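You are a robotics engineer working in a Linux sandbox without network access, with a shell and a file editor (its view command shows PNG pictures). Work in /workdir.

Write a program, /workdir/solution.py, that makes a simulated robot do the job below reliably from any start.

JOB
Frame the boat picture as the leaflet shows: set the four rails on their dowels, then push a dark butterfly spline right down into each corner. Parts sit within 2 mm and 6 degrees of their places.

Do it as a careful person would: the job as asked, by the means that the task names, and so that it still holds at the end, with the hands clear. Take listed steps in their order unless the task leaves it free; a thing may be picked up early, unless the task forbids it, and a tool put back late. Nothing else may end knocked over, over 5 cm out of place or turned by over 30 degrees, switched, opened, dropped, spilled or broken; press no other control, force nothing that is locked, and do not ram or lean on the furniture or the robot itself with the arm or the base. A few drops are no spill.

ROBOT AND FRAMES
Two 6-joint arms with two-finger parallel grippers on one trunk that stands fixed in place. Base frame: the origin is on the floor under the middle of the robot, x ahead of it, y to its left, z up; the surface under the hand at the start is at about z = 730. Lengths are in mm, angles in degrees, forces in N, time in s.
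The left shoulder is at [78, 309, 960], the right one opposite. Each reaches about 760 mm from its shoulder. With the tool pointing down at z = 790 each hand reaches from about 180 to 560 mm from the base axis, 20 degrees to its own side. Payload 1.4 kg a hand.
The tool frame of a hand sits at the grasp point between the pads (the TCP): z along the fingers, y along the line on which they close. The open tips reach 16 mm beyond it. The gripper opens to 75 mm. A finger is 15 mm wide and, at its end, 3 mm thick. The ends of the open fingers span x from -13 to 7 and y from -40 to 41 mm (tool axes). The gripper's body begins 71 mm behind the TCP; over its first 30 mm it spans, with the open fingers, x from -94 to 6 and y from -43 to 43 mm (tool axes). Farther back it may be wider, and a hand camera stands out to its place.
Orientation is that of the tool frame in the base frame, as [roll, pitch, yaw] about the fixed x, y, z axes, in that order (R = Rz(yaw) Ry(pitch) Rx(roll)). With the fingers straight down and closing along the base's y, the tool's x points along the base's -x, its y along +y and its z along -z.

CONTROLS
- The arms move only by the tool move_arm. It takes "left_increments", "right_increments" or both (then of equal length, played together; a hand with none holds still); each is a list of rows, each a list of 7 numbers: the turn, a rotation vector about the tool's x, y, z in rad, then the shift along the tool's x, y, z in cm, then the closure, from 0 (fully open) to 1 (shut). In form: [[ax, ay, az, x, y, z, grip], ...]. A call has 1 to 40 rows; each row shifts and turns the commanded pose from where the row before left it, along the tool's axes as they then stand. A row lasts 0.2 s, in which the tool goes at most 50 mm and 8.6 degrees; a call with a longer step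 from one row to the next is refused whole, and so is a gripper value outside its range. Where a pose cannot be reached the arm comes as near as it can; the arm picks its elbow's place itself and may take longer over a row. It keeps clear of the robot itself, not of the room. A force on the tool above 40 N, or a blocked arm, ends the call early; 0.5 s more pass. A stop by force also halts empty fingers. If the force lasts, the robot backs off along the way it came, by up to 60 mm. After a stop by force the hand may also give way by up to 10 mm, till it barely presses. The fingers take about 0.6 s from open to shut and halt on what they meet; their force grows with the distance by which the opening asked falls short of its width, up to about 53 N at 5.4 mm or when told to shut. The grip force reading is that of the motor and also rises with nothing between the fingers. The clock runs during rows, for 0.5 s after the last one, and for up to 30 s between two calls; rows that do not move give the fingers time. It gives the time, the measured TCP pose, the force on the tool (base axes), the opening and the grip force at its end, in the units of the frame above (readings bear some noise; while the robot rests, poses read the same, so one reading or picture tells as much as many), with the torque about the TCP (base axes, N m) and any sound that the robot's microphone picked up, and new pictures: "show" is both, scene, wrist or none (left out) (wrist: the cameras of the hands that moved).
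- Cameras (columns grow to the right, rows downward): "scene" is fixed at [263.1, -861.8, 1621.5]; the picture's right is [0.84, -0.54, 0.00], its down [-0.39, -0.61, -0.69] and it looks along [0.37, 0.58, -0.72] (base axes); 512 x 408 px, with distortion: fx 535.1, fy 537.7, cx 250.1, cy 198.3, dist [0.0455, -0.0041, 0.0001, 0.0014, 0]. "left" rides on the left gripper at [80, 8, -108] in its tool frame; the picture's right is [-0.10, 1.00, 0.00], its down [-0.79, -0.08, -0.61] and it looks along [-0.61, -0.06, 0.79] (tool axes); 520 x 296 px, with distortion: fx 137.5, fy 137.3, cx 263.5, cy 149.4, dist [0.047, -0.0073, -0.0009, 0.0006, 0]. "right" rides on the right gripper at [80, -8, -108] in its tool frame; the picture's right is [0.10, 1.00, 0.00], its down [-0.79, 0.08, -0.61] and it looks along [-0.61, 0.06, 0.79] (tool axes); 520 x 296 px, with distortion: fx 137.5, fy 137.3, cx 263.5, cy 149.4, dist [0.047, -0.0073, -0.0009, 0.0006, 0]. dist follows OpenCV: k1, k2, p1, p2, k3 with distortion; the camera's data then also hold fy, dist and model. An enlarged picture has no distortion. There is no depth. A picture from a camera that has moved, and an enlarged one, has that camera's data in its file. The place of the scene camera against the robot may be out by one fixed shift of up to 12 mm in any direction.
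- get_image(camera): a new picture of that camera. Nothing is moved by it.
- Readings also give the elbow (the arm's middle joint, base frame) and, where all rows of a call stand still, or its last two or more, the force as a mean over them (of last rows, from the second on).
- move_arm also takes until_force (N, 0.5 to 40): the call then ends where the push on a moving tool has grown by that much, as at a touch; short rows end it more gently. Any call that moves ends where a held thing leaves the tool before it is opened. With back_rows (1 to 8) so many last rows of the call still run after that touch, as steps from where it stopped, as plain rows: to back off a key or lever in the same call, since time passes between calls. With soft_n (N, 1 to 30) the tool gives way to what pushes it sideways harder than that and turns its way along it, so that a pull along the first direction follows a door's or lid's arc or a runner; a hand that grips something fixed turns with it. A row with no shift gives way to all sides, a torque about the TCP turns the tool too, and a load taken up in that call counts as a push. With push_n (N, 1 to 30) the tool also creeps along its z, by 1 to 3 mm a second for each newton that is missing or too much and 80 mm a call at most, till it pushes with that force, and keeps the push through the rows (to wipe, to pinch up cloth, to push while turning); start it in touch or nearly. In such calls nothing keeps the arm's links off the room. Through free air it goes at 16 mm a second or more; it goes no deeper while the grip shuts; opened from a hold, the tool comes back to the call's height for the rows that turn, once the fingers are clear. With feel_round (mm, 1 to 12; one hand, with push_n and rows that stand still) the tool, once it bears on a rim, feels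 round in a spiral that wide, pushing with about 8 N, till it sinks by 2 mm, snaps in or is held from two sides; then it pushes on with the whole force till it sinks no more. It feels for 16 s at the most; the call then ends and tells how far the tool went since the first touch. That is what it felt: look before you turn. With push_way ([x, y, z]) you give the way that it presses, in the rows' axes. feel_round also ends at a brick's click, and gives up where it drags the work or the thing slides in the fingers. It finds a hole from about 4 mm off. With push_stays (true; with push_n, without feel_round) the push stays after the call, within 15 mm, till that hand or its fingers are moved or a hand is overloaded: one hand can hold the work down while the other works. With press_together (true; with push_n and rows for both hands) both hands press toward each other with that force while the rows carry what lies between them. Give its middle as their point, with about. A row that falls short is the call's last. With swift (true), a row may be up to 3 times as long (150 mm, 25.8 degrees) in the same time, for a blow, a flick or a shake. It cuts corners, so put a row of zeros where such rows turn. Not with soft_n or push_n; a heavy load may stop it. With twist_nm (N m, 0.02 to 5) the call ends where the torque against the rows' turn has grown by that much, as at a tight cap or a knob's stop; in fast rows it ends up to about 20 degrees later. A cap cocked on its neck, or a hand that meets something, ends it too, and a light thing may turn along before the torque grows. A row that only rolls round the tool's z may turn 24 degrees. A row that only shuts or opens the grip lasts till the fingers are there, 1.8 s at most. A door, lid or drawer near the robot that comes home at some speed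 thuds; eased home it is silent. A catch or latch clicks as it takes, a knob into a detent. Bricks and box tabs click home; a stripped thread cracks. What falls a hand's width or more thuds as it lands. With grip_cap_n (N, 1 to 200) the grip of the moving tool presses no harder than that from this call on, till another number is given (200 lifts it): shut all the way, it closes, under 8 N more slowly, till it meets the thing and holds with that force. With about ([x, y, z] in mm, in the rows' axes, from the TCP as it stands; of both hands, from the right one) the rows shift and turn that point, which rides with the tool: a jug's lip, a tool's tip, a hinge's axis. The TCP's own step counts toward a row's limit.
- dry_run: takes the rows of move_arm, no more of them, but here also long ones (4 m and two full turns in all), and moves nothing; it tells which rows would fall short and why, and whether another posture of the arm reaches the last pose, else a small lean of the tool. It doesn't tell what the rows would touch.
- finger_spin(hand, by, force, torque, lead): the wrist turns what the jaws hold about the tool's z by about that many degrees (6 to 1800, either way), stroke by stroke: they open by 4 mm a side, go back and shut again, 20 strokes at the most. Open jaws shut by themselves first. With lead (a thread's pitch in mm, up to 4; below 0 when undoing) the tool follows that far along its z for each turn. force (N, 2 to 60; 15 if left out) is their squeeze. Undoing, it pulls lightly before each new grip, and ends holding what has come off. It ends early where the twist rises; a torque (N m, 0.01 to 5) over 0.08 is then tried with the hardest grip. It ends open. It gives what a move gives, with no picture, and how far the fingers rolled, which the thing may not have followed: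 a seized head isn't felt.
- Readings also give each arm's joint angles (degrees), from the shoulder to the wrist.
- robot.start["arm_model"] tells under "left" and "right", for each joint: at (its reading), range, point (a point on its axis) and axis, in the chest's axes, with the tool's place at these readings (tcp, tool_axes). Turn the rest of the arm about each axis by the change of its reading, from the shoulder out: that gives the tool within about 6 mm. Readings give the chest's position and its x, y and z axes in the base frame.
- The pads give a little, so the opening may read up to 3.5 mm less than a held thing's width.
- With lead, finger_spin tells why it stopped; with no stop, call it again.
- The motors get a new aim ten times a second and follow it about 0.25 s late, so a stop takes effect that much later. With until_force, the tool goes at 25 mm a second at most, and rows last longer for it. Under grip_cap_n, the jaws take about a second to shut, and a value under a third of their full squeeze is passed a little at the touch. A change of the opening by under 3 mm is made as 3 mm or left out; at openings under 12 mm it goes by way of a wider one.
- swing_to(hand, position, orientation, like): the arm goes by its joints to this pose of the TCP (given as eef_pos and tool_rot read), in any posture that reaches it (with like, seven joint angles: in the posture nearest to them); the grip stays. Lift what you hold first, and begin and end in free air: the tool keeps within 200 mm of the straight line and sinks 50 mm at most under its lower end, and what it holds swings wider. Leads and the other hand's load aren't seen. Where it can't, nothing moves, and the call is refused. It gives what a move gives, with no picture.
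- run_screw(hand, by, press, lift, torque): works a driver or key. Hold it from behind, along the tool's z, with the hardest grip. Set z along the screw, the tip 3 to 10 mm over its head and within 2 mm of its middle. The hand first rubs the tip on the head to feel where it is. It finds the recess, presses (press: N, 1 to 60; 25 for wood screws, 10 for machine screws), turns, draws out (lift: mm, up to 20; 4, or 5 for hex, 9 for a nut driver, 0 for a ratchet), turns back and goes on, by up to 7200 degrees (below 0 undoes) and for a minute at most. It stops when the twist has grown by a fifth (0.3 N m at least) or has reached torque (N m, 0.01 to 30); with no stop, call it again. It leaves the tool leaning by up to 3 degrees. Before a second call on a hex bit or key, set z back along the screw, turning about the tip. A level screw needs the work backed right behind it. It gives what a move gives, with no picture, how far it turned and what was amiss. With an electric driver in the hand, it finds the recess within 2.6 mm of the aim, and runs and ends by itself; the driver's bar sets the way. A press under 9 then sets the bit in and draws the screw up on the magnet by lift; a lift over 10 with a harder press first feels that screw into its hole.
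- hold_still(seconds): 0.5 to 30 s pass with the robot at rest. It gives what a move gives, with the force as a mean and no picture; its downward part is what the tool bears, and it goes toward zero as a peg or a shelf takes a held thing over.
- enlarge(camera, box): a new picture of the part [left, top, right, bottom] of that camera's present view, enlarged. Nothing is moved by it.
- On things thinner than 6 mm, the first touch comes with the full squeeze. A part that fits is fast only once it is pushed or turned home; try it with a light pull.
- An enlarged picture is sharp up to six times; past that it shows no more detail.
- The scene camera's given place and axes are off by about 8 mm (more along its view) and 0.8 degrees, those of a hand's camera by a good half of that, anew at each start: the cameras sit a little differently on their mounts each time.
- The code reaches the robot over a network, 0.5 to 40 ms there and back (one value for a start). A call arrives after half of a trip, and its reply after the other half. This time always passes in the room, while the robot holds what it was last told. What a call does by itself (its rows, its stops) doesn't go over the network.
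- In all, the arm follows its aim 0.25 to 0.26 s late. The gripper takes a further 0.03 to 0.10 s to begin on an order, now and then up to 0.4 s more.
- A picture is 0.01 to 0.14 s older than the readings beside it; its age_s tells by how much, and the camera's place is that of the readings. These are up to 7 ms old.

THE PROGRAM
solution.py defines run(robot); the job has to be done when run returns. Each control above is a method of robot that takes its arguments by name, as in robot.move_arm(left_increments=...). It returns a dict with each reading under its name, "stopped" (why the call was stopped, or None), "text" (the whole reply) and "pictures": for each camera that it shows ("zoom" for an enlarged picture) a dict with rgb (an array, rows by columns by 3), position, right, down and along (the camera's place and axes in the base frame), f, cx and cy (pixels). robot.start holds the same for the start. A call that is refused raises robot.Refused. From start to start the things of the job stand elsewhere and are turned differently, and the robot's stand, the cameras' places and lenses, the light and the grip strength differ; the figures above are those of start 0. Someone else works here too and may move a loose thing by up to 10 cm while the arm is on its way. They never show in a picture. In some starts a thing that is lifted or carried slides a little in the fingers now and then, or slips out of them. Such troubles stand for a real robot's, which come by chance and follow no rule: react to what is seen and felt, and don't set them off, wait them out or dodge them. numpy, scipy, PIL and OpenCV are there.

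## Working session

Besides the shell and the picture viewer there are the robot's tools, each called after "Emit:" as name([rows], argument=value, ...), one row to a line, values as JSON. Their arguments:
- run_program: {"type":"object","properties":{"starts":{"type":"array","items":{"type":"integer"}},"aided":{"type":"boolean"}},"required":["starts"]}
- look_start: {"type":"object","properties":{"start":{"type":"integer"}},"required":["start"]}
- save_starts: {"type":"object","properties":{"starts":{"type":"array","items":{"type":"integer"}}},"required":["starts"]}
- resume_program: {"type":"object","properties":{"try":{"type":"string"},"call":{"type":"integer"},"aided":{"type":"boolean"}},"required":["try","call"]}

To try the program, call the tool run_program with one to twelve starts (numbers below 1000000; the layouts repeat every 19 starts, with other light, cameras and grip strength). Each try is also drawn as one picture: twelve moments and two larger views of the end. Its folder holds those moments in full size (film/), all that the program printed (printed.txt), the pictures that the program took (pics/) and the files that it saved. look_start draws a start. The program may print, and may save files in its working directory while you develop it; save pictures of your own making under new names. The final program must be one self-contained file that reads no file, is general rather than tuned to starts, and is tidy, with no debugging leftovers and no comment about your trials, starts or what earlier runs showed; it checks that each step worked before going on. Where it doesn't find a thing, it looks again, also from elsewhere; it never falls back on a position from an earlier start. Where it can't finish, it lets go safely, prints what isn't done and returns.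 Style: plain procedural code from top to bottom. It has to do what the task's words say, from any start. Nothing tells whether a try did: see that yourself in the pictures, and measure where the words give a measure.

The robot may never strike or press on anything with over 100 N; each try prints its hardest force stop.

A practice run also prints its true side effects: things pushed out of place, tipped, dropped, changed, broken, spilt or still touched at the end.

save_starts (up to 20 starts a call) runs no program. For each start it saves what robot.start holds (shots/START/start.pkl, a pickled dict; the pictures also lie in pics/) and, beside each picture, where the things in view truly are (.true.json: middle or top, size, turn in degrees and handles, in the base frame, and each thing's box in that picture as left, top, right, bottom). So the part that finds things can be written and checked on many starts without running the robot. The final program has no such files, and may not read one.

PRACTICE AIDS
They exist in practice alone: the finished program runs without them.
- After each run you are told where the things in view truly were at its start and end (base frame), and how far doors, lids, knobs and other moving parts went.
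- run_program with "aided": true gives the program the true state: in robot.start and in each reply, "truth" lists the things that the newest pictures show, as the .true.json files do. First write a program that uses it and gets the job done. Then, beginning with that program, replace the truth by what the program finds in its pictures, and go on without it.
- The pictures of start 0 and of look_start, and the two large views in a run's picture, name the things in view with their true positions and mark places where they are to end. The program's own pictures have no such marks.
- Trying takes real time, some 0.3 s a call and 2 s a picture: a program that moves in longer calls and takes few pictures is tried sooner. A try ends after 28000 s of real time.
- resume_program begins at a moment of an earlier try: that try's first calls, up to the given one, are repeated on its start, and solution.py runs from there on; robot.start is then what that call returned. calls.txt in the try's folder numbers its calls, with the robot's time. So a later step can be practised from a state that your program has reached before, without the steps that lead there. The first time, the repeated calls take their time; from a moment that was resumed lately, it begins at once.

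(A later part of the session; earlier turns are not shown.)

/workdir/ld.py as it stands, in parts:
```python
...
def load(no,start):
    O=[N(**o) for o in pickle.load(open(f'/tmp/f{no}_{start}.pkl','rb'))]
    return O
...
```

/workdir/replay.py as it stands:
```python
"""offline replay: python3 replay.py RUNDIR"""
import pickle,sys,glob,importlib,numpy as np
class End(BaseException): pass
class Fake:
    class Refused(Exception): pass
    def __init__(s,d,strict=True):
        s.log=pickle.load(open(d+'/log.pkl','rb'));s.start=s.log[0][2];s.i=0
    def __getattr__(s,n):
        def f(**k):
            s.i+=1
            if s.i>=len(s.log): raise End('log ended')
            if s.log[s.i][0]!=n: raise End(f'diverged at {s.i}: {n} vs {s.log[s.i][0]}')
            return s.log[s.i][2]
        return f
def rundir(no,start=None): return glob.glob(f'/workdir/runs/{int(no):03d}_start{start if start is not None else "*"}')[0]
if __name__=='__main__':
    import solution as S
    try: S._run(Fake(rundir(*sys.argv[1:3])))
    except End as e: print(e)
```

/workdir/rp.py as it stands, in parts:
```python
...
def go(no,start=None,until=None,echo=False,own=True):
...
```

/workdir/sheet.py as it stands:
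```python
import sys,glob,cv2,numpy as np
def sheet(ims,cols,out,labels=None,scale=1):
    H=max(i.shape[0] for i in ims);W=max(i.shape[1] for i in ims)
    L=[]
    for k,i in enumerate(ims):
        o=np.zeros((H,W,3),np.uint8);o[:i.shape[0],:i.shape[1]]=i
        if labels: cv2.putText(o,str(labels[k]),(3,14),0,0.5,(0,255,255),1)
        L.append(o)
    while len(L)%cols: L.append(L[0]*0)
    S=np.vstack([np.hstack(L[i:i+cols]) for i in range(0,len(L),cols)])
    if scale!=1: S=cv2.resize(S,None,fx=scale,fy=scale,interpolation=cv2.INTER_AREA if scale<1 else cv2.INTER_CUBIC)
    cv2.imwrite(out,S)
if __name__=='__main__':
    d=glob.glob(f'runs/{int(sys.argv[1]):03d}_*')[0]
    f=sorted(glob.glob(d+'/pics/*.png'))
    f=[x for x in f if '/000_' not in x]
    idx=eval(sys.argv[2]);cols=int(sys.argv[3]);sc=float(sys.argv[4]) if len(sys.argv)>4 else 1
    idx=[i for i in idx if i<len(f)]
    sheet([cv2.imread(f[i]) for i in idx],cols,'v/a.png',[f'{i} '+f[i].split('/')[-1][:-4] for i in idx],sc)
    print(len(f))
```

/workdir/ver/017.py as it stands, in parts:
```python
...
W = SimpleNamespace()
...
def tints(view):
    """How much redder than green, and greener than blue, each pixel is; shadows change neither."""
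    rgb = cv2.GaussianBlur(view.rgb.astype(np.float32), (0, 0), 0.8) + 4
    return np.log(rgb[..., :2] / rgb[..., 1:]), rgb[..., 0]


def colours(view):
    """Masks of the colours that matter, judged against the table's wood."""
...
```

```bash
cd /workdir; cat src/h_do.py; cat dev_tail.py
```

```text
# ---------------------------------------------------------------- handling

MITRE_ROOM = 0.45     # a short rail goes in this far outward, to clear the long rails' ends


def grasp(hand, goal, width):
    """Lower the open fingers round a thing and shut them. True if they hold something of its width."""
    if not (settle(hand, raised(goal, 17), 1.5) and settle(hand, goal, 1)):
        return False
    set_opening(hand, 0)
    note("  shut", opening(hand), width, (tool_pose(hand) - goal)[:3, 3], W.now[hand + "_contact_force"])  #dev
    return width - 6 < opening(hand) < width + 4


def let_go(hand, width):
    set_opening(hand, width)
    W.held = None
    lift(hand, HOVER)


def tow_picture(plan):
    """Pull the picture some way toward where both arms can work on it, after clearing its way."""
    note("tow", plan.hand, plan.pitch, plan.cost, plan.gain, plan.pull, plan.handle, len(plan.struck), plan.end)  #dev
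    if plan.struck:
        clear_one_of(plan.struck)
        return
    hand, W.tows = plan.hand, W.tows + 1
    set_opening(hand, plan.width + 14)
    if travel(hand, raised(W.picture @ plan.hold, HOVER)) and see_picture(hand):
        goal = W.picture @ plan.hold
        pull = plan.pull * min(1, (150 - 2 * plan.pitch) / np.linalg.norm(plan.pull))
        while np.linalg.norm(pull) > 10 and (clearance(shifted(goal, pull), plan.width, [STAND]) < 0
                                             or not within_reach(hand, shifted(goal, pull), 0)):
            pull *= 0.9
        if grasp(hand, goal, plan.width):
            slide(hand, pull)
            W.picture = shifted(W.picture, flat((tool_pose(hand) - goal)[:3, 3]))
            W.place += 1
        let_go(hand, plan.width + 14)
    find_picture(hand)
    look_around(hand, W.picture[:3, 3] - (110, 0, 0))


def measure_grip(views):
    """Fit the held part, which may have slid in the fingers. False if it isn't seen."""
    held, tool = W.held, views[0].tool
    rail = held.kind in RAILS
    guesses = (tool @ pose(ry(turn), (along, 0, down)) @ held.in_hand for along, down, turn in itertools.product(
        (0, -7, 7, -14, 14) if rail else (0, -3, 3), (0, 4), (0, -10, 10, -22, 22)))
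    best = first_good(itertools.chain(
        [fit(views, EDGES[held.kind], tool @ held.in_hand, 2.5 if rail else 1.5, (9, 9, 9, 2, 5, 5))],
        (fit(views, EDGES[held.kind], guess, 4 if rail else 2) for guess in guesses)))
    note("    in hand", best.score, best.hits, to_vector(inv(held.in_hand) @ inv(tool) @ best.T) * DEG)  #dev
    if best.score > 0.65:
        held.in_hand = inv(tool) @ best.T
    return best.score > 0.65


def sits_still(views):
    """Whether the held part is as it was in the fingers. Against a dark pocket a spline's
    distance can't be told, so only a change across the line of sight counts."""
    held, before = W.held, W.held.in_hand
    seen = measure_grip(views)
    if held.kind == "spline":
        ray = unit((before - W.mount[views[0].hand])[:3, 3])
        seen = seen and np.linalg.norm(np.cross((held.in_hand - before)[:3, 3], ray)) < 0.6
        held.in_hand = before
    return seen


def holding(hand):
    """Whether a part is still in the hand; if it has slipped out, remember where."""
    if W.held and opening(hand) < 4:
        note("LOST", tool_pose(hand)[:3, 3])  #dev
        W.held, W.fallen = None, tool_pose(hand)[:3, 3]
    return W.held is not None


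def held_views(hand, margin):
    return close_views(hand, W.held.kind, tool_pose(hand) @ W.held.in_hand, margin)


def pick_up(hand, part, grip):
    """Take a loose part with a grip and lift it. True if it is in the hand."""
    note("pick", hand, part.kind, part.T[:3, 3], grip.cost, grip.opening, to_vector(pose(rx(180)) @ grip.hold) * DEG)  #dev
    set_opening(hand, grip.opening)
    planned = part.T
    if not (travel(hand, raised(part.T @ grip.hold, HOVER)) and refit(hand, part)):
        return False
    goal = pose(rz(bearing((part.T @ grip.hold)[:, 1]) - bearing((planned @ grip.hold)[:, 1])) @ planned[:3, :3],
                part.T[:3, 3]) @ grip.hold
    if apart(part.T, planned)[0] > 12 or slack(hand, goal) < -3:
        return False
    if not grasp(hand, goal, grip.width):
        let_go(hand, grip.opening)
        return False
    forget(part)
    in_hand = inv(tool_pose(hand)) @ part.T
    W.held = SimpleNamespace(hand=hand, kind=part.kind, in_hand=shifted(in_hand, (0, -in_hand[1, 3], 0)),
                             width=grip.width, origin=goal, tries=part.tries)
    lift(hand, HOVER + 10)
    if holding(hand):
        measure_grip(held_views(hand, 10))
    return holding(hand)


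def set_down(hand):
    """Put the held part down on a free place, or else back where it was. False if it slipped out."""
    held, blocked = W.held, []
    for attempt in range(7):
        places = [T for T in free_places(hand, held.kind) if all(apart(T, tried)[0] > 40 for tried in blocked)]
        way = way_down(hand, held.kind, held.in_hand, held.width, places)
        goal = way[0] if way else held.origin
        there = apart(aimed_pose(hand), raised(goal, HOVER))[0] < 15
        arrived = travel(hand, raised(goal, HOVER))
        if not holding(hand):
            return False
        if not arrived:
            continue
        if not there and attempt < 3:
            point = (goal @ held.in_hand)[:3, 3]
            measure_grip(held_views(hand, 10))
            take_stock(snap(hand, square(point, 130)), point, 130)
            continue
        note("set down", (goal @ held.in_hand)[:3, 3], way and way[1])  #dev
        if settle(hand, raised(goal, 10), 1.5) and settle(hand, raised(goal, 1), 1.5):
            lift(hand, -2.5)
        if (tool_pose(hand) - goal)[2, 3] < 5 or attempt == 6:
            break
        blocked.append(goal @ held.in_hand)
        lift(hand, HOVER)
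    if not holding(hand):
        return False
    T = tool_pose(hand) @ held.in_hand
    W.parts.append(SimpleNamespace(kind=held.kind, T=straightened(held.kind, T), score=0.5, tries=held.tries))
    let_go(hand, held.width + 12)
    return True


def misplacement(kind, T, slot):
    """How far a part's holes, or the corners of its foot, are beside and above their places in a slot."""
    probes = np.array([(sign * HOLE_AT.get(kind, 10), 0, -HALF_SIZE[kind][2]) for sign in (1, -1)])
    off = apply(inv(slot) @ T, probes) - probes
    return np.linalg.norm(off[:, :2], axis=1).max(), off[:, 2].min(), off[:, 2].max()


def line_up(hand, slot):
    """Steer the held part by sight as it sinks toward its slot; going one way only keeps the joints'
    friction steady. Gives the slot's pose once the part hangs right over it, or None."""
    low = (tool_pose(hand) @ W.held.in_hand - W.picture @ slot)[2, 3]
    for step in range(18):
        if low < DOWEL_TOP + 1.5:
            lift(hand, 13)
            low += 11
        height = low - max(2.2, 0.55 * (low - 17))
        if not (nudge(hand, raised(W.picture @ slot, height) @ inv(W.held.in_hand)) and holding(hand)):
            return None
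        views = held_views(hand, 30)
        result = sits_still(views) and first_good(fit_picture(views, W.picture, reach) for reach in (5, 2.4))
        if not result:
            return None
        level = rz(bearing(result.T[:, 0]))
        W.picture = pose(level, apply(result.T, slot[:3, 3]) - level @ slot[:3, 3])
        beside, low, _ = misplacement(W.held.kind, views[0].tool @ W.held.in_hand, W.picture @ slot)
        note("   line up", beside, low, to_vector(inv(W.picture @ slot) @ views[0].tool @ W.held.in_hand) * DEG)  #dev
        if beside < 0.65 + 0.03 * step and low < 21.5:
            return W.picture @ slot
    return None


def lower_into(hand, target):
    """Let the lined-up part down into its slot. False if it stands on the rim instead."""
    def height():
        return (tool_pose(hand) @ W.held.in_hand - target)[2, 3]

    tips = apply(tool_pose(hand), FINGER_OUTLINE)[:, 2].min() - height() - W.picture[2, 3]
    end = max(DOWEL_TOP + 1.5 - tips, 0) if W.held.kind == "spline" else -0.5
    for goal in (9, 8, end, end, end):
        aim = (aimed_pose(hand) - tool_pose(hand))[2, 3]
        if height() > goal + 1.5 and aim > -6.5 and not lift(hand, max(goal - height(), -10), 2):
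            return False
        note("   lower", to_vector(inv(target) @ tool_pose(hand) @ W.held.in_hand) * DEG, (aimed_pose(hand) - tool_pose(hand))[:3, 3], W.now[hand + "_contact_force"])  #dev
        if goal == 8 and height() > 11.5:
            return False
    return height() < max(end + 3, 6)


def put_in(hand):
    """Put the held part into a slot. Gives the slot's index, or None with the part perhaps still held."""
    kind = W.held.kind
    for _ in range(7):
        way = holding(hand) and way_in(hand, kind, W.held.in_hand, W.held.width, margin=0)
        if not way:
            return None
        index, W.held.in_hand = way
        slot = SLOTS[kind][index] @ pose(None, (0, MITRE_ROOM * (kind == "short"), 0))
        note("put in", kind, index)  #dev
        if not (travel(hand, raised(W.picture @ slot, HOVER) @ inv(W.held.in_hand)) and holding(hand)):
            continue
        if not see_picture(hand):
            find_picture(hand)
            continue
        if not measure_grip(held_views(hand, 10)):
            continue
        target = line_up(hand, slot)
        if target is not None and lower_into(hand, target) or not holding(hand):
            let_go(hand, 2 * HALF_SIZE[kind][int(kind in RAILS)] + 7)
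            return index
        lift(hand, 25)
    return None


def inspect(hand, kind, index):
    """Measure a part in its slot from where the hand is: its pose and its misplacement, or None."""
    views = close_views(hand, kind, W.picture @ SLOTS[kind][index], 30)
    picture = first_good(fit_picture(views, W.picture, reach) for reach in (5, 2.4))
    if picture is None:
        return None
    slot = picture.T @ SLOTS[kind][index]
    blockers = blocking([(other_kind, picture.T @ SLOTS[other_kind][at]) for other_kind, at in W.seated - {(kind, index)}])
    best = first_good((fit(views, EDGES[kind], raised(slot, height), 2.4 if kind in RAILS else 1.5, (9, 9, 9, 2, 5, 5),
                           blockers) for height in (0, 3, 7, 11, 14)), 0.9)
    if kind == "spline":      # its distance shows less well than that it stands in line with its pocket
        ray = unit((best.T - views[0].T)[:3, 3])
        best.T = shifted(best.T, ray * np.clip(flat((slot - best.T)[:3, 3]) @ ray / (1.02 - ray[2] ** 2), -7, 7))
    note("inspect", kind, index, best.score, best.hits, misplacement(kind, best.T, slot), to_vector(inv(slot) @ best.T) * DEG, tilt((best.T - views[0].T)[:3, 3]))  #dev
    return (best.T, *misplacement(kind, best.T, slot)) if best.score > 0.6 else None


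def press(hand, kind, index, proud, newtons):
    """Push a part that stands proud of its slot straight down with the shut fingertips. True if it took the force."""
    slot, options = W.picture @ SLOTS[kind][index], []
    top = raised(slot, HALF_SIZE[kind][2] + proud)[:3, 3]
    for pitch, turn in itertools.product(range(-24, 25, 8), range(0, 360, 30)):
        tool = tips_at(pointing_down(bearing(slot[:, 1]) + turn, pitch), pitch, 0, top)
        if within_reach(hand, tool, 4) and clearance(tool, 0, [STAND]) > 0:
            options.append((abs(pitch + 6) + 40 * bool(turn % 180) + 0.1 * apart(tool, aimed_pose(hand))[1], tool))
    if not options:
        return False
    hold = inv(W.picture) @ min(options, key=lambda entry: entry[0])[1]
    set_opening(hand, 0)
    if not (travel(hand, raised(W.picture @ hold, 30)) and see_picture(hand)):
        return False
    goal, force = W.picture @ hold, 0
    if settle(hand, raised(goal, 12), 2) and settle(hand, raised(goal, 4), 1.5):
        idle = W.now[hand + "_contact_force"][2]
        for _ in range(3 + int(newtons / 3 + proud / 2)):
            aside = flat((goal - tool_pose(hand))[:3, 3])
            if force > newtons or not play(hand, path_to(hand, W.aim[hand], shifted(W.aim[hand], 0.4 * aside - (0, 0, 3)), 1.5)):
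                break
            force = W.now[hand + "_contact_force"][2] - idle
            note("  pressed", (tool_pose(hand) - goal)[:3, 3], apart(tool_pose(hand), goal)[1], (aimed_pose(hand) - goal)[:3, 3], W.now[hand + "_contact_force"])  #dev
    lift(hand, HOVER + 10)
    return force > newtons


def confirm(hand, kind, index, looking=True):
    """Check that a part sits right down in its slot; looking tells whether the hand is over it already.
    A spline is pushed home first, and so is a rail that stands proud, harder each time.
    A part that still doesn't sit is a loose one again."""
    last, pushes = None, 0
    W.seated.add((kind, index))
    for attempt in range(5):
        if attempt or not looking:
            look_at(hand, apply(W.picture, SLOTS[kind][index][:3, 3]), 200, attempt - looking, slant=32)
        found = inspect(hand, kind, index) if see_picture(hand) or find_picture(hand) else None
        if found is None:
            continue
        last, beside, low, high = found
        if beside < 1.8 and high < 1.5 and (kind in RAILS or (kind, index) in W.pushed):
            return True
        if beside < 2.5 and low < 12.5 and attempt < 4 and press(hand, kind, index, max(low, 0), 16 + 4 * pushes):
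            W.pushed.add((kind, index))
            pushes += 1
    W.seated.discard((kind, index))
    W.pushed.discard((kind, index))
    if last is None:
        W.fallen = apply(W.picture, SLOTS[kind][index][:3, 3])
    else:
        W.parts.append(SimpleNamespace(kind=kind, T=last, score=0.5, tries=0))
    return False


def rake(hand, rail):
    """Pull a rail that is beyond grasping toward the arm, after clearing its way."""
    hook = hooks(hand, rail)
    if hook is None:
        return False
    tool, way = hook
    length = np.clip(beyond_base(hand, rail.T[:3, 3]) - 525, 30, 100)
    while length > 25 and in_the_way(rail, way * length, 19):
        length -= 4
    blockers = in_the_way(rail, way * length, 19)
    note("rake", rail.T[:3, 3], tilt(tool[:3, 2]), length, way, len(blockers))  #dev
    if blockers:
        return clear_one_of(blockers)
    set_opening(hand, 0)
    planned = rail.T
    if not (travel(hand, raised(tool, HOVER)) and refit(hand, rail)) or apart(rail.T, planned)[0] > 10:
        return False
    goal = shifted(tool, (rail.T - planned)[:3, 3])
    if settle(hand, raised(goal, 16), 1.5) and settle(hand, goal, 1.2):
        slide(hand, way * (length + 8))
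        play(hand, path_to(hand, W.aim[hand], shifted(W.aim[hand], -5 * way), 8))
    lift(hand, HOVER)
    forget(rail)
    look_around(hand, planned[:3, 3] + way * length)
    find_boards()
    return True


def hand_for(part):
    """The hand on a part's side; after many tries, the hands take turns at a part that both can reach."""
    hand = nearer_hand(part.T[:3, 3])
    if part.tries > 2 and part.tries % 2 and beyond_base(other(hand), part.T[:3, 3]) < 560:
        return other(hand)
    return hand


def clear_away(part):
    """Move a part to a free place near its arm, standing as it should."""
    hand = hand_for(part)
    grip = grip_for_setting_aside(hand, part)
    if grip is not None:
        return pick_up(hand, part, grip) and set_down(hand)
    if part.kind in RAILS and beyond_base(hand, part.T[:3, 3]) > 525:
        return rake(hand, part)
    neighbours = [known for known in W.parts if known is not part and distances(part.T[:3, 3], *part_box(known)) < 60]
    for known in neighbours:
        grip = examine(known) and grip_for_setting_aside(hand, known)
        if grip:
            return pick_up(hand, known, grip) and set_down(hand)
    return False


def clear_one_of(parts):
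    part = min(parts, key=lambda part: part.tries)
    part.tries += 1
    return examine(part) and clear_away(part)


def work_on(part, due):
    """Put a loose part in if it is due and can go straight there; else bring it to where it can."""
    part.tries += 1
    if not examine(part):
        return
    hand = hand_for(part)
    for index in open_slots(part.kind):
        beside, _, high = min(misplacement(part.kind, T, W.picture @ SLOTS[part.kind][index])
                              for T in turned_ways(part.kind, part.T) if T[2, 2] >= 0)
        if beside < 2.5 and high < 4:
            forget(part)
            confirm(hand, part.kind, index, looking=False)
            return
    grip = grip_for_slot(hand, part) if due else None
    if grip is None:
        clear_away(part)
    elif pick_up(hand, part, grip):
        index = put_in(hand)
        if index is not None:
            confirm(hand, part.kind, index)
        elif holding(hand):
            set_down(hand)




# ---- development wrapper
import pickle, traceback, time as _time
np.set_printoptions(precision=1, suppress=True, linewidth=200, legacy='1.25')
DEG = np.array([1, 1, 1, 57.3, 57.3, 57.3])
NOTES = []
def _r(a):
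    if isinstance(a, (float, np.floating)): return round(float(a), 2)
    if isinstance(a, (list, tuple)): return [_r(b) for b in a]
    if isinstance(a, np.ndarray): return _r(a.round(1).tolist())
    return a
def note(*a):
    NOTES.append(f"{len(getattr(W.robot, 'log', [])) - 1 if not hasattr(W.robot, 'i') else W.robot.i} " + " ".join(str(_r(b)) for b in a))
    if ECHO: print(NOTES[-1])
ECHO = False
_run = run
class _Spy:
    def __init__(s, r):
        s.r = r; s.start = r.start; s.Refused = r.Refused; s.log = [('start', {}, r.start)]
    def __getattr__(s, n):
        if n == 'i': raise AttributeError
        def f(**k):
            a = getattr(s.r, n)(**k); s.log.append((n, k, a))
            if a.get('stopped'): note('STOPPED', a['stopped'])
            return a
        return f
def run(robot):
    spy = _Spy(robot); t = _time.process_time(); NOTES.clear()
    try:
        _run(spy)
    except Exception:
        print(traceback.format_exc()[-600:])
    finally:
        pickle.dump(spy.log, open('log.pkl', 'wb'))
        open('notes.txt', 'w').write("\n".join(NOTES) + "\n")
        print('calls', len(spy.log), 'cpu', round(_time.process_time() - t), 't', W.now['t'])
```

```bash
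cd /workdir; cp solution.py ver/018.py
```

```text
(no output)
```

Emit:
run_program(starts=[9,14,15,17,68,57])

```text
start 9: the program ran to its end; ended at 47 s after 34 calls; force stops 0; side effects: none; picture: runs/018_start9/film.png
truly, at the start (base frame, mm): boat picture middle [610.0, 62.0, 744.0], turned -5.0 degrees; long rail middle [620.0, 342.0, 746.0], turned -84.0 degrees; short rail middle [547.0, 325.0, 746.0], turned -81.0 degrees; butterfly spline middle [473.0, 328.0, 751.0], turned -26.0 degrees; butterfly spline middle [412.0, 205.0, 736.0], turned -92.0 degrees; long rail middle [611.0, -311.0, 746.0], turned -79.0 degrees; short rail middle [506.0, -314.0, 746.0], turned 98.0 degrees; butterfly spline middle [429.0, -147.0, 751.0], turned -142.0 degrees; butterfly spline middle [445.0, -300.0, 751.0], turned -21.0 degrees; right rail board middle [521.0, -263.0, 734.0], turned -92.0 degrees; left rail board middle [541.0, 334.0, 734.0], turned -84.0 degrees
truly, at the end (base frame, mm): boat picture middle [610.0, 62.0, 744.0], turned -5.0 degrees; long rail middle [620.0, 342.0, 746.0], turned -84.0 degrees; short rail middle [547.0, 325.0, 746.0], turned -81.0 degrees; butterfly spline middle [473.0, 328.0, 751.0], turned -26.0 degrees; butterfly spline middle [412.0, 205.0, 736.0], turned -92.0 degrees; long rail middle [611.0, -311.0, 746.0], turned -79.0 degrees; short rail middle [506.0, -314.0, 746.0], turned 98.0 degrees; butterfly spline middle [429.0, -147.0, 751.0], turned -142.0 degrees; butterfly spline middle [445.0, -300.0, 751.0], turned -21.0 degrees; left rail board middle [541.0, 334.0, 734.0], turned -84.0 degrees; right rail board middle [521.0, -263.0, 734.0], turned -92.0 degrees
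The boat picture was not found.
Not in place: 2 long rail(s), 2 short rail(s), 4 spline(s).
calls 35 cpu 3 t 47.0

start 14: the program ran to its end; ended at 2480 s after 2887 calls; force stops 0; side effects: none; picture: runs/018_start14/film.png
truly, at the start (base frame, mm): boat picture middle [623.0, 67.0, 744.0], turned -163.0 degrees; long rail middle [659.0, 377.0, 746.0], turned -82.0 degrees; short rail middle [549.0, 347.0, 746.0], turned -93.0 degrees; butterfly spline middle [477.0, 337.0, 751.0], turned 140.0 degrees; butterfly spline middle [446.0, 250.0, 751.0], turned -98.0 degrees; long rail middle [625.0, -296.0, 746.0], turned 119.0 degrees; short rail middle [525.0, -248.0, 746.0], turned 93.0 degrees; butterfly spline middle [427.0, -180.0, 751.0], turned 97.0 degrees; butterfly spline middle [450.0, -278.0, 751.0], turned -5.0 degrees; right rail board middle [520.0, -258.0, 734.0], turned -90.0 degrees; left rail board middle [545.0, 358.0, 734.0], turned -96.0 degrees
truly, at the end (base frame, mm): boat picture middle [371.0, 2.0, 744.0], turned -94.0 degrees; long rail middle [294.0, 7.0, 751.0], turned 86.0 degrees; short rail middle [321.0, -424.0, 737.0], turned 64.0 degrees; butterfly spline middle [477.0, 337.0, 751.0], turned 140.0 degrees; butterfly spline middle [446.0, 250.0, 751.0], turned -98.0 degrees; long rail middle [448.0, -2.0, 751.0], turned 87.0 degrees; short rail middle [366.0, -94.0, 759.0], turned -4.0 degrees; butterfly spline middle [427.0, -180.0, 751.0], turned 97.0 degrees; butterfly spline middle [450.0, -278.0, 751.0], turned -5.0 degrees; left rail board middle [545.0, 358.0, 734.0], turned -96.0 degrees; right rail board middle [520.0, -258.0, 734.0], turned -90.0 degrees
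Not in place: 2 short rail(s), 4 spline(s).
calls 2888 cpu 194 t 2479.8

start 15: the program ran to its end; ended at 1328 s after 1178 calls; force stops 0; side effects: none; picture: runs/018_start15/film.png
truly, at the start (base frame, mm): boat picture middle [634.0, -48.0, 744.0], turned 35.0 degrees; long rail middle [641.0, 323.0, 746.0], turned -69.0 degrees; short rail middle [575.0, 287.0, 746.0], turned -66.0 degrees; butterfly spline middle [467.0, 367.0, 751.0], turned -121.0 degrees; butterfly spline middle [477.0, 227.0, 751.0], turned 51.0 degrees; long rail middle [642.0, -378.0, 746.0], turned 81.0 degrees; short rail middle [570.0, -356.0, 746.0], turned 84.0 degrees; butterfly spline middle [417.0, -200.0, 742.0], turned 175.0 degrees; butterfly spline middle [345.0, -322.0, 742.0], turned -104.0 degrees; left rail board middle [566.0, 294.0, 734.0], turned -69.0 degrees; right rail board middle [563.0, -365.0, 734.0], turned -99.0 degrees
truly, at the end (base frame, mm): boat picture middle [315.0, 66.0, 744.0], turned 102.0 degrees; long rail middle [391.0, 82.0, 751.0], turned 102.0 degrees; short rail middle [296.0, 160.0, 751.0], turned -169.0 degrees; butterfly spline middle [369.0, 172.0, 756.0], turned -33.0 degrees; butterfly spline middle [407.0, -10.0, 756.0], turned 57.0 degrees; long rail middle [240.0, 50.0, 751.0], turned -78.0 degrees; short rail middle [335.0, -28.0, 751.0], turned 12.0 degrees; butterfly spline middle [262.0, -40.0, 756.0], turned 147.0 degrees; right rail board middle [563.0, -365.0, 734.0], turned -99.0 degrees; left rail board middle [563.0, 296.0, 734.0], turned -69.0 degrees
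The picture is framed.
calls 1179 cpu 78 t 1327.8

start 17: the program ran to its end; ended at 963 s after 798 calls; force stops 0; side effects: none; picture: runs/018_start17/film.png
truly, at the start (base frame, mm): boat picture middle [552.0, 92.0, 744.0], turned -150.0 degrees; long rail middle [628.0, 429.0, 746.0], turned -77.0 degrees; short rail middle [557.0, 402.0, 746.0], turned -74.0 degrees; butterfly spline middle [477.0, 414.0, 751.0], turned -67.0 degrees; butterfly spline middle [418.0, 248.0, 742.0], turned -178.0 degrees; long rail middle [625.0, -188.0, 746.0], turned 91.0 degrees; short rail middle [552.0, -238.0, 746.0], turned -77.0 degrees; butterfly spline middle [435.0, -176.0, 751.0], turned 26.0 degrees; butterfly spline middle [475.0, -211.0, 751.0], turned -4.0 degrees; right rail board middle [545.0, -190.0, 734.0], turned -89.0 degrees; left rail board middle [550.0, 411.0, 734.0], turned -77.0 degrees
truly, at the end (base frame, mm): boat picture middle [375.0, 30.0, 744.0], turned -173.0 degrees; long rail middle [365.0, 106.0, 751.0], turned -173.0 degrees; short rail middle [470.0, 42.0, 751.0], turned 97.0 degrees; butterfly spline middle [458.0, 114.0, 756.0], turned -38.0 degrees; butterfly spline middle [273.0, 92.0, 756.0], turned -128.0 degrees; long rail middle [385.0, -46.0, 751.0], turned 7.0 degrees; short rail middle [279.0, 18.0, 751.0], turned -83.0 degrees; butterfly spline middle [292.0, -55.0, 756.0], turned 143.0 degrees; butterfly spline middle [477.0, -32.0, 756.0], turned -128.0 degrees; left rail board middle [550.0, 411.0, 734.0], turned -77.0 degrees; right rail board middle [545.0, -190.0, 734.0], turned -89.0 degrees
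The picture is framed.
calls 799 cpu 46 t 963.4

start 68: the program ran to its end; ended at 1138 s after 661 calls; force stops 0; side effects: none; picture: runs/018_start68/film.png
truly, at the start (base frame, mm): boat picture middle [630.0, 65.0, 744.0], turned 17.0 degrees; long rail middle [668.0, 417.0, 745.0], turned -64.0 degrees; short rail middle [535.0, 384.0, 746.0], turned -96.0 degrees; butterfly spline middle [464.0, 464.0, 751.0], turned 63.0 degrees; butterfly spline middle [445.0, 296.0, 751.0], turned 15.0 degrees; long rail middle [615.0, -239.0, 746.0], turned 77.0 degrees; short rail middle [531.0, -260.0, 746.0], turned 71.0 degrees; butterfly spline middle [416.0, -68.0, 741.0], turned -111.0 degrees; butterfly spline middle [464.0, -226.0, 751.0], turned -18.0 degrees; left rail board middle [531.0, 394.0, 734.0], turned -99.0 degrees; right rail board middle [537.0, -222.0, 734.0], turned -103.0 degrees
truly, at the end (base frame, mm): boat picture middle [390.0, 53.0, 744.0], turned 52.0 degrees; long rail middle [337.0, 424.0, 744.0], turned 90.0 degrees; short rail middle [535.0, 384.0, 746.0], turned -96.0 degrees; butterfly spline middle [464.0, 464.0, 751.0], turned 63.0 degrees; butterfly spline middle [445.0, 296.0, 751.0], turned 15.0 degrees; long rail middle [330.0, 101.0, 751.0], turned -129.0 degrees; short rail middle [531.0, -260.0, 746.0], turned 71.0 degrees; butterfly spline middle [382.0, -377.0, 742.0], turned -102.0 degrees; butterfly spline middle [464.0, -226.0, 751.0], turned -18.0 degrees; left rail board middle [531.0, 394.0, 734.0], turned -99.0 degrees; right rail board middle [537.0, -222.0, 734.0], turned -103.0 degrees
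Not in place: 1 long rail(s), 2 short rail(s), 4 spline(s).
calls 662 cpu 60 t 1138.4

start 57: the program ran to its end; ended at 889 s after 748 calls; force stops 0; side effects: none; picture: runs/018_start57/film.png
truly, at the start (base frame, mm): boat picture middle [614.0, -62.0, 744.0], turned -165.0 degrees; long rail middle [628.0, 230.0, 746.0], turned -90.0 degrees; short rail middle [553.0, 220.0, 746.0], turned -87.0 degrees; butterfly spline middle [478.0, 250.0, 751.0], turned -80.0 degrees; butterfly spline middle [366.0, 134.0, 742.0], turned 4.0 degrees; long rail middle [614.0, -413.0, 746.0], turned 98.0 degrees; short rail middle [541.0, -347.0, 746.0], turned 82.0 degrees; butterfly spline middle [455.0, -240.0, 751.0], turned 49.0 degrees; butterfly spline middle [458.0, -346.0, 751.0], turned -131.0 degrees; right rail board middle [535.0, -356.0, 734.0], turned -101.0 degrees; left rail board middle [548.0, 230.0, 734.0], turned -90.0 degrees
truly, at the end (base frame, mm): boat picture middle [368.0, -3.0, 744.0], turned -170.0 degrees; long rail middle [355.0, 73.0, 751.0], turned -171.0 degrees; short rail middle [463.0, 13.0, 751.0], turned 100.0 degrees; butterfly spline middle [264.0, 55.0, 756.0], turned -125.0 degrees; butterfly spline middle [448.0, 85.0, 756.0], turned 145.0 degrees; long rail middle [381.0, -79.0, 751.0], turned 10.0 degrees; short rail middle [274.0, -19.0, 751.0], turned -80.0 degrees; butterfly spline middle [289.0, -92.0, 756.0], turned 145.0 degrees; butterfly spline middle [473.0, -60.0, 756.0], turned -125.0 degrees; right rail board middle [535.0, -356.0, 734.0], turned -101.0 degrees; left rail board middle [548.0, 230.0, 734.0], turned -90.0 degrees
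The picture is framed.
calls 749 cpu 41 t 888.7
```

```bash
cd /workdir; cat runs/018_start9/notes.txt; cat pic.py; cat nt.sh; cat runs/018_start9/calls.txt | cut -c1-150 | tail -22
```

```text
11 fingers left 0.97
22 fingers right 0.97
"""pic.py RUN START calls cols scale: pictures at those calls"""
import sys,pickle,cv2
from sheet import sheet
no,st=map(int,sys.argv[1:3]);L=pickle.load(open(f'runs/{no:03d}_start{st}/log.pkl','rb'))
C=[c for c in eval(sys.argv[3]) if c<len(L) and L[c][0]=='enlarge']
sheet([L[c][2]['pictures']['zoom']['rgb'][...,::-1] for c in C],int(sys.argv[4]),'v/a.png',C,float(sys.argv[5]) if len(sys.argv)>5 else 1)
# nt.sh RUN START [from to]: digest of the notes
f=$(printf "runs/%03d_start%s/notes.txt" $1 $2)
if [ -n "$3" ]; then awk -v a=$3 -v b=$4 '$1>=a && $1<=b' $f | uniq | cut -c1-${5:-170}
else grep -vE "settle|slide|  picture|lower|in hand|line up|sighting|pressed|fingers" $f | cut -c1-150; fi
13 14.9 s move_arm
14 16.5 s move_arm
15 16.5 s enlarge
16 16.5 s enlarge
17 17.9 s move_arm
18 17.9 s enlarge
19 17.9 s enlarge
20 19.2 s move_arm
21 19.3 s enlarge
22 19.3 s enlarge
23 21.9 s move_arm
24 25.8 s move_arm
25 25.9 s enlarge
26 32.7 s move_arm
27 32.7 s enlarge
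28 35.9 s move_arm
29 35.9 s enlarge
30 38.7 s move_arm
31 38.8 s enlarge
32 41.7 s move_arm
33 41.8 s enlarge
34 47.0 s move_arm
```

View /workdir/runs/018_start9/film.png

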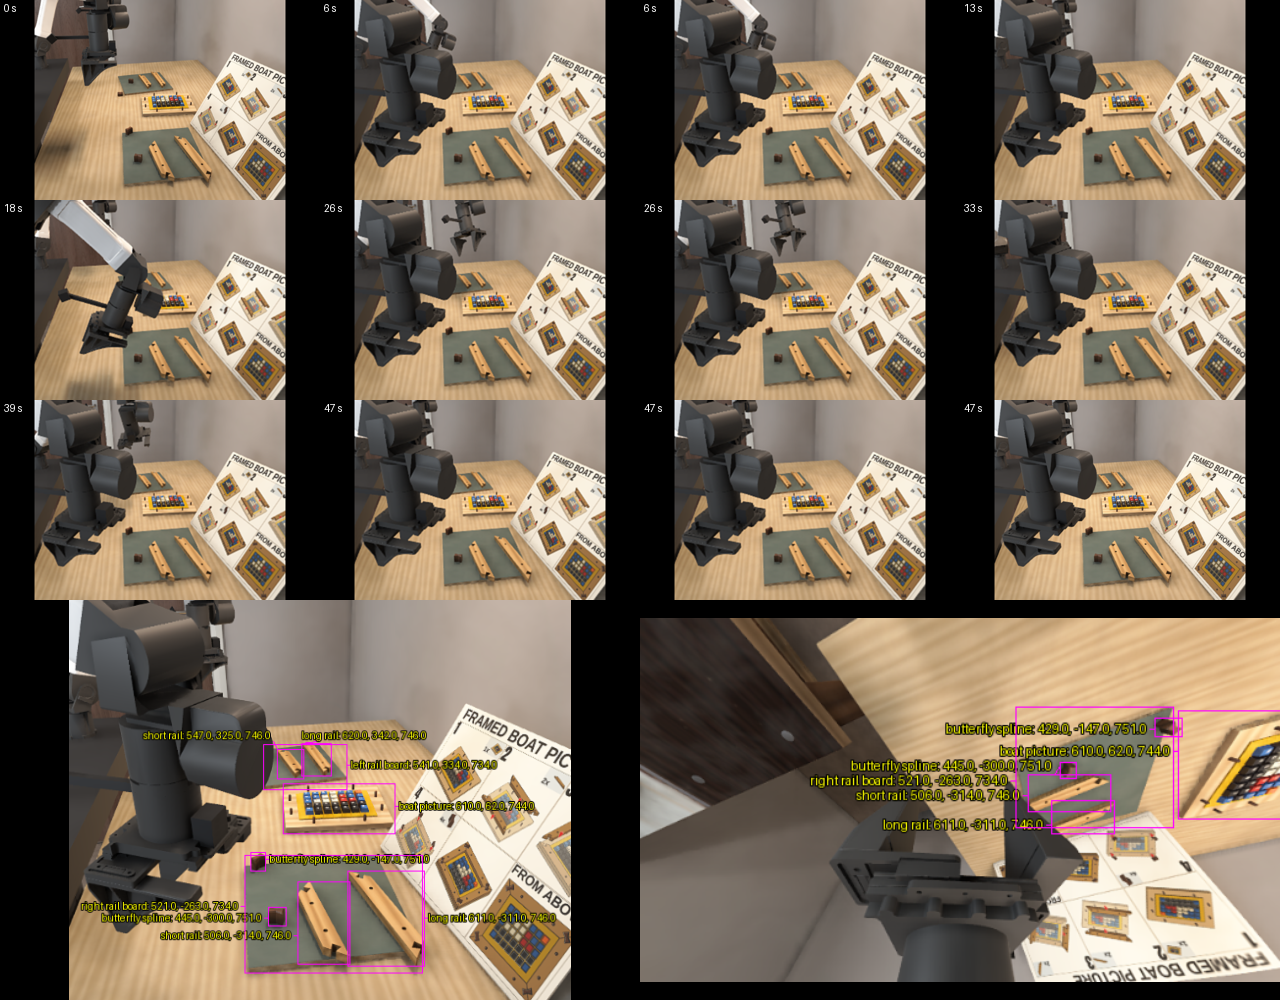

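```bash
cd /workdir; python pic.py 18 9 "[4,5,7,10,25,27,29,31,33,15,21,22]" 3 0.8; cat state.py; cat rp.py
```

```text
"""state.py RUN START call...: keep W as it is just before those calls; load with from state import get"""
import sys,pickle,importlib.util,copy
from replay import Fake, End, rundir
def get(no,start,call):
    import solution as S
    from types import SimpleNamespace as N
    S.W.__dict__.update(pickle.load(open(f'/tmp/w_{no}_{start}_{call}.pkl','rb')));S.W.robot=N(i=call)
    if not hasattr(S.W,'straightest'): S.W.straightest={h:getattr(S,'STRAIGHTEST') for h in S.HANDS}
    S.ECHO=True
    return S
if __name__=='__main__':
    no,start,*calls=map(int,sys.argv[1:])
    sp=importlib.util.spec_from_file_location('old',f'/workdir/ver/{no:03d}.py');S=importlib.util.module_from_spec(sp);sp.loader.exec_module(S)
    r=Fake(rundir(no,start));r.log=r.log[:max(calls)+1];c0=S.call
    def call(name,**k):
        if r.i+1 in calls: pickle.dump({a:b for a,b in vars(S.W).items() if a not in('robot','sightings')},open(f'/tmp/w_{no}_{start}_{r.i+1}.pkl','wb'))
        return c0(name,**k)
    S.call=call
    try: S._run(r)
    except End as e: print(e)
"""replay a run, keeping every fit: from rp import *; F=go(no,start)"""
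import solution as S, pickle, numpy as np, cv2, importlib.util, os
from replay import Fake, End, rundir
from sheet import sheet
def go(no,start=None,until=None,echo=False,own=True):
    global S
    d=rundir(no,start)
    f=f'/workdir/ver/{int(no):03d}.py'
    if own and os.path.exists(f):
        sp=importlib.util.spec_from_file_location('old',f);S=importlib.util.module_from_spec(sp);sp.loader.exec_module(S)
    r=Fake(d);F=[];fit=S.fit;S.ECHO=echo
    if until: r.log=r.log[:until+1]
    def spy(views,edges,T,reach,spread=(20,20,20,10,10,10),blockers=(),**k):
        res=fit(views,edges,T,reach,spread,blockers,**k)
        F.append(S.SimpleNamespace(call=r.i,views=views,edges=edges,T0=T,res=res,blockers=blockers,seated=set(S.W.seated),reach=reach,spread=spread));return res
    S.fit=spy
    try: S._run(r)
    except End as e: print(e)
    S.fit=fit
    return S,F
def show(f,sc=1.5,T=None):
    ims=[];T=f.res.T if T is None else T;S.W.seated=f.seated
    for view in f.views:
        im=cv2.resize(view.rgb[...,::-1],None,fx=sc,fy=sc,interpolation=cv2.INTER_CUBIC)
        A=f.edges(view,S.apply(S.inv(T),view.T[:3,3]),False)
        for place,prism in f.blockers: A=A[~S.hidden(S.apply(S.inv(place)@T,A[:,:3]),S.apply(S.inv(place),view.T[:3,3]),*prism)]
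        A,found,n,w=S.find_edges(view,S.inv(view.T)@T,A,2)
        u=S.project(view,S.apply(T,A[:,:3]));e=abs(((found-u)*n).sum(1))
        for p,k in zip(u,(e<1)&(w>0)): cv2.circle(im,tuple(int(x) for x in ((p+.5)*sc-.5)*8),9,(0,255,0) if k else (255,0,255),-1,cv2.LINE_AA,3)
        ims.append(im)
    return ims
def sheet_of(F,calls,cols=2,sc=1.5,pick=lambda f:True):
    ims=[];lab=[]
    for c in calls:
        fs=[f for f in F if f.call==c and pick(f)]
        for e in {id(f.edges) for f in fs}:
            f=max((f for f in fs if id(f.edges)==e),key=lambda f:f.res.score)
            for im in show(f,sc): ims.append(im);lab.append(f'{c} {f.res.score:.2f} {f.res.hits}')
    sheet(ims,cols,'v/a.png',lab)
```

View /workdir/v/a.png

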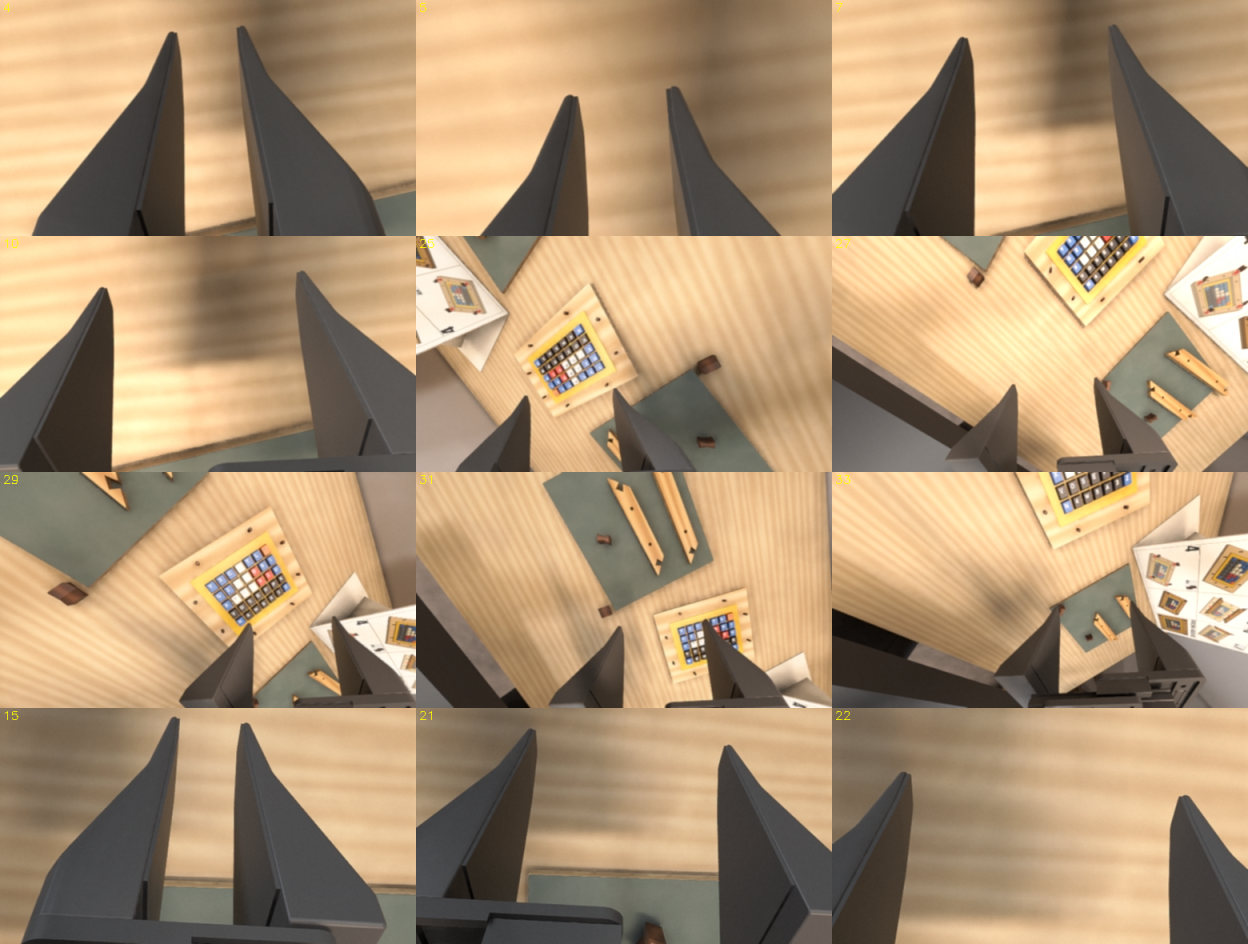

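```bash
cd /workdir; cat > y1.py <<'E'
import sys,pickle,numpy as np,cv2
from rp import *
S,F=go(18,9)
print(S.W.wood)
L=pickle.load(open('runs/018_start9/log.pkl','rb'))
ims=[]
for c in (25,27,29,31,33):
    rgb=L[c][2]['pictures']['zoom']['rgb']
    v=S.SimpleNamespace(rgb=rgb,hand='left',covered=np.zeros(rgb.shape[:2],np.uint8))
    t,red=S.tints(v); t=t-S.W.wood['left']
    m=S.colours(v)
    o=np.zeros_like(rgb);o[m.yellow]=(0,255,255);o[m.green]=(0,160,0);o[m.brown]=(0,0,255);o[m.wood]=(150,150,150)
    ims+=[rgb[...,::-1],o,cv2.applyColorMap(np.clip(t[...,1]*255+64,0,255).astype(np.uint8),cv2.COLORMAP_JET)]
    print(c,np.percentile(t[...,1],[50,90,97,98,99,99.5]))
    if c==29: print(rgb[125:175:4,200:240:4].reshape(-1,3)[::7])
sheet(ims,3,'v/a.png',None,0.8)
E
python y1.py; ls shots | head -50; ls
```

```text
The boat picture was not found.
Not in place: 2 long rail(s), 2 short rail(s), 4 spline(s).
{'left': array([0.2, 0.3], dtype=float32), 'right': array([0.2, 0.2], dtype=float32)}
25 [-0.   0.   0.1  0.2  0.3  0.4]
27 [-0.   0.1  0.1  0.2  0.3  0.5]
29 [-0.   0.   0.2  0.2  0.4  0.5]
[[225 181 135]
 [250 200 139]
 [252 204 146]
 [251 206 149]
 [252 203 144]
 [248 196 137]
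 [210 164 115]
 [255 222 169]
 [255 223 169]
 [212 167 121]
 [248 205 153]
 [254 218 163]
 [235 191 143]
 [243 199 147]
 [253 206 150]
 [247 207 159]
 [247 207 158]
 [220 181 136]
 [241 200 153]]
31 [-0.   0.1  0.1  0.2  0.2  0.4]
33 [-0.   0.1  0.1  0.2  0.3  0.4]
0
1
10
11
12
13
14
15
16
17
18
2
3
4
5
6
7
8
9
ba.py
d1.py
dev_tail.py
dg.py
dump.py
dv.py
e10.py
e11.py
e12.py
e2.py
e3.py
e4.py
e5.py
e6.py
e7.py
e8.py
e9.py
ed.py
g1.py
g10.py
g11.py
g2.py
g3.py
g4.py
g5.py
g6.py
g7.py
g8.py
g9.py
grab.py
h1.py
j1.py
kin.py
lay.py
ld.py
mk.sh
nt.sh
p1.py
p2.py
p3.py
pic.py
pics
q1.py
q10.py
q2.py
q3.py
q4.py
q5.py
q6.py
q7.py
q8.py
q9.py
replay.py
rp.py
runs
sheet.py
shots
sol.py
solution.py
src
st.py
st2.py
st3.py
st4.py
start0
state.py
t1.py
t2.py
t3.py
t4.py
t5.py
t6.py
t7.py
t8.py
t9.py
trk.py
tw.py
v
ver
xlib.py
y1.py
```

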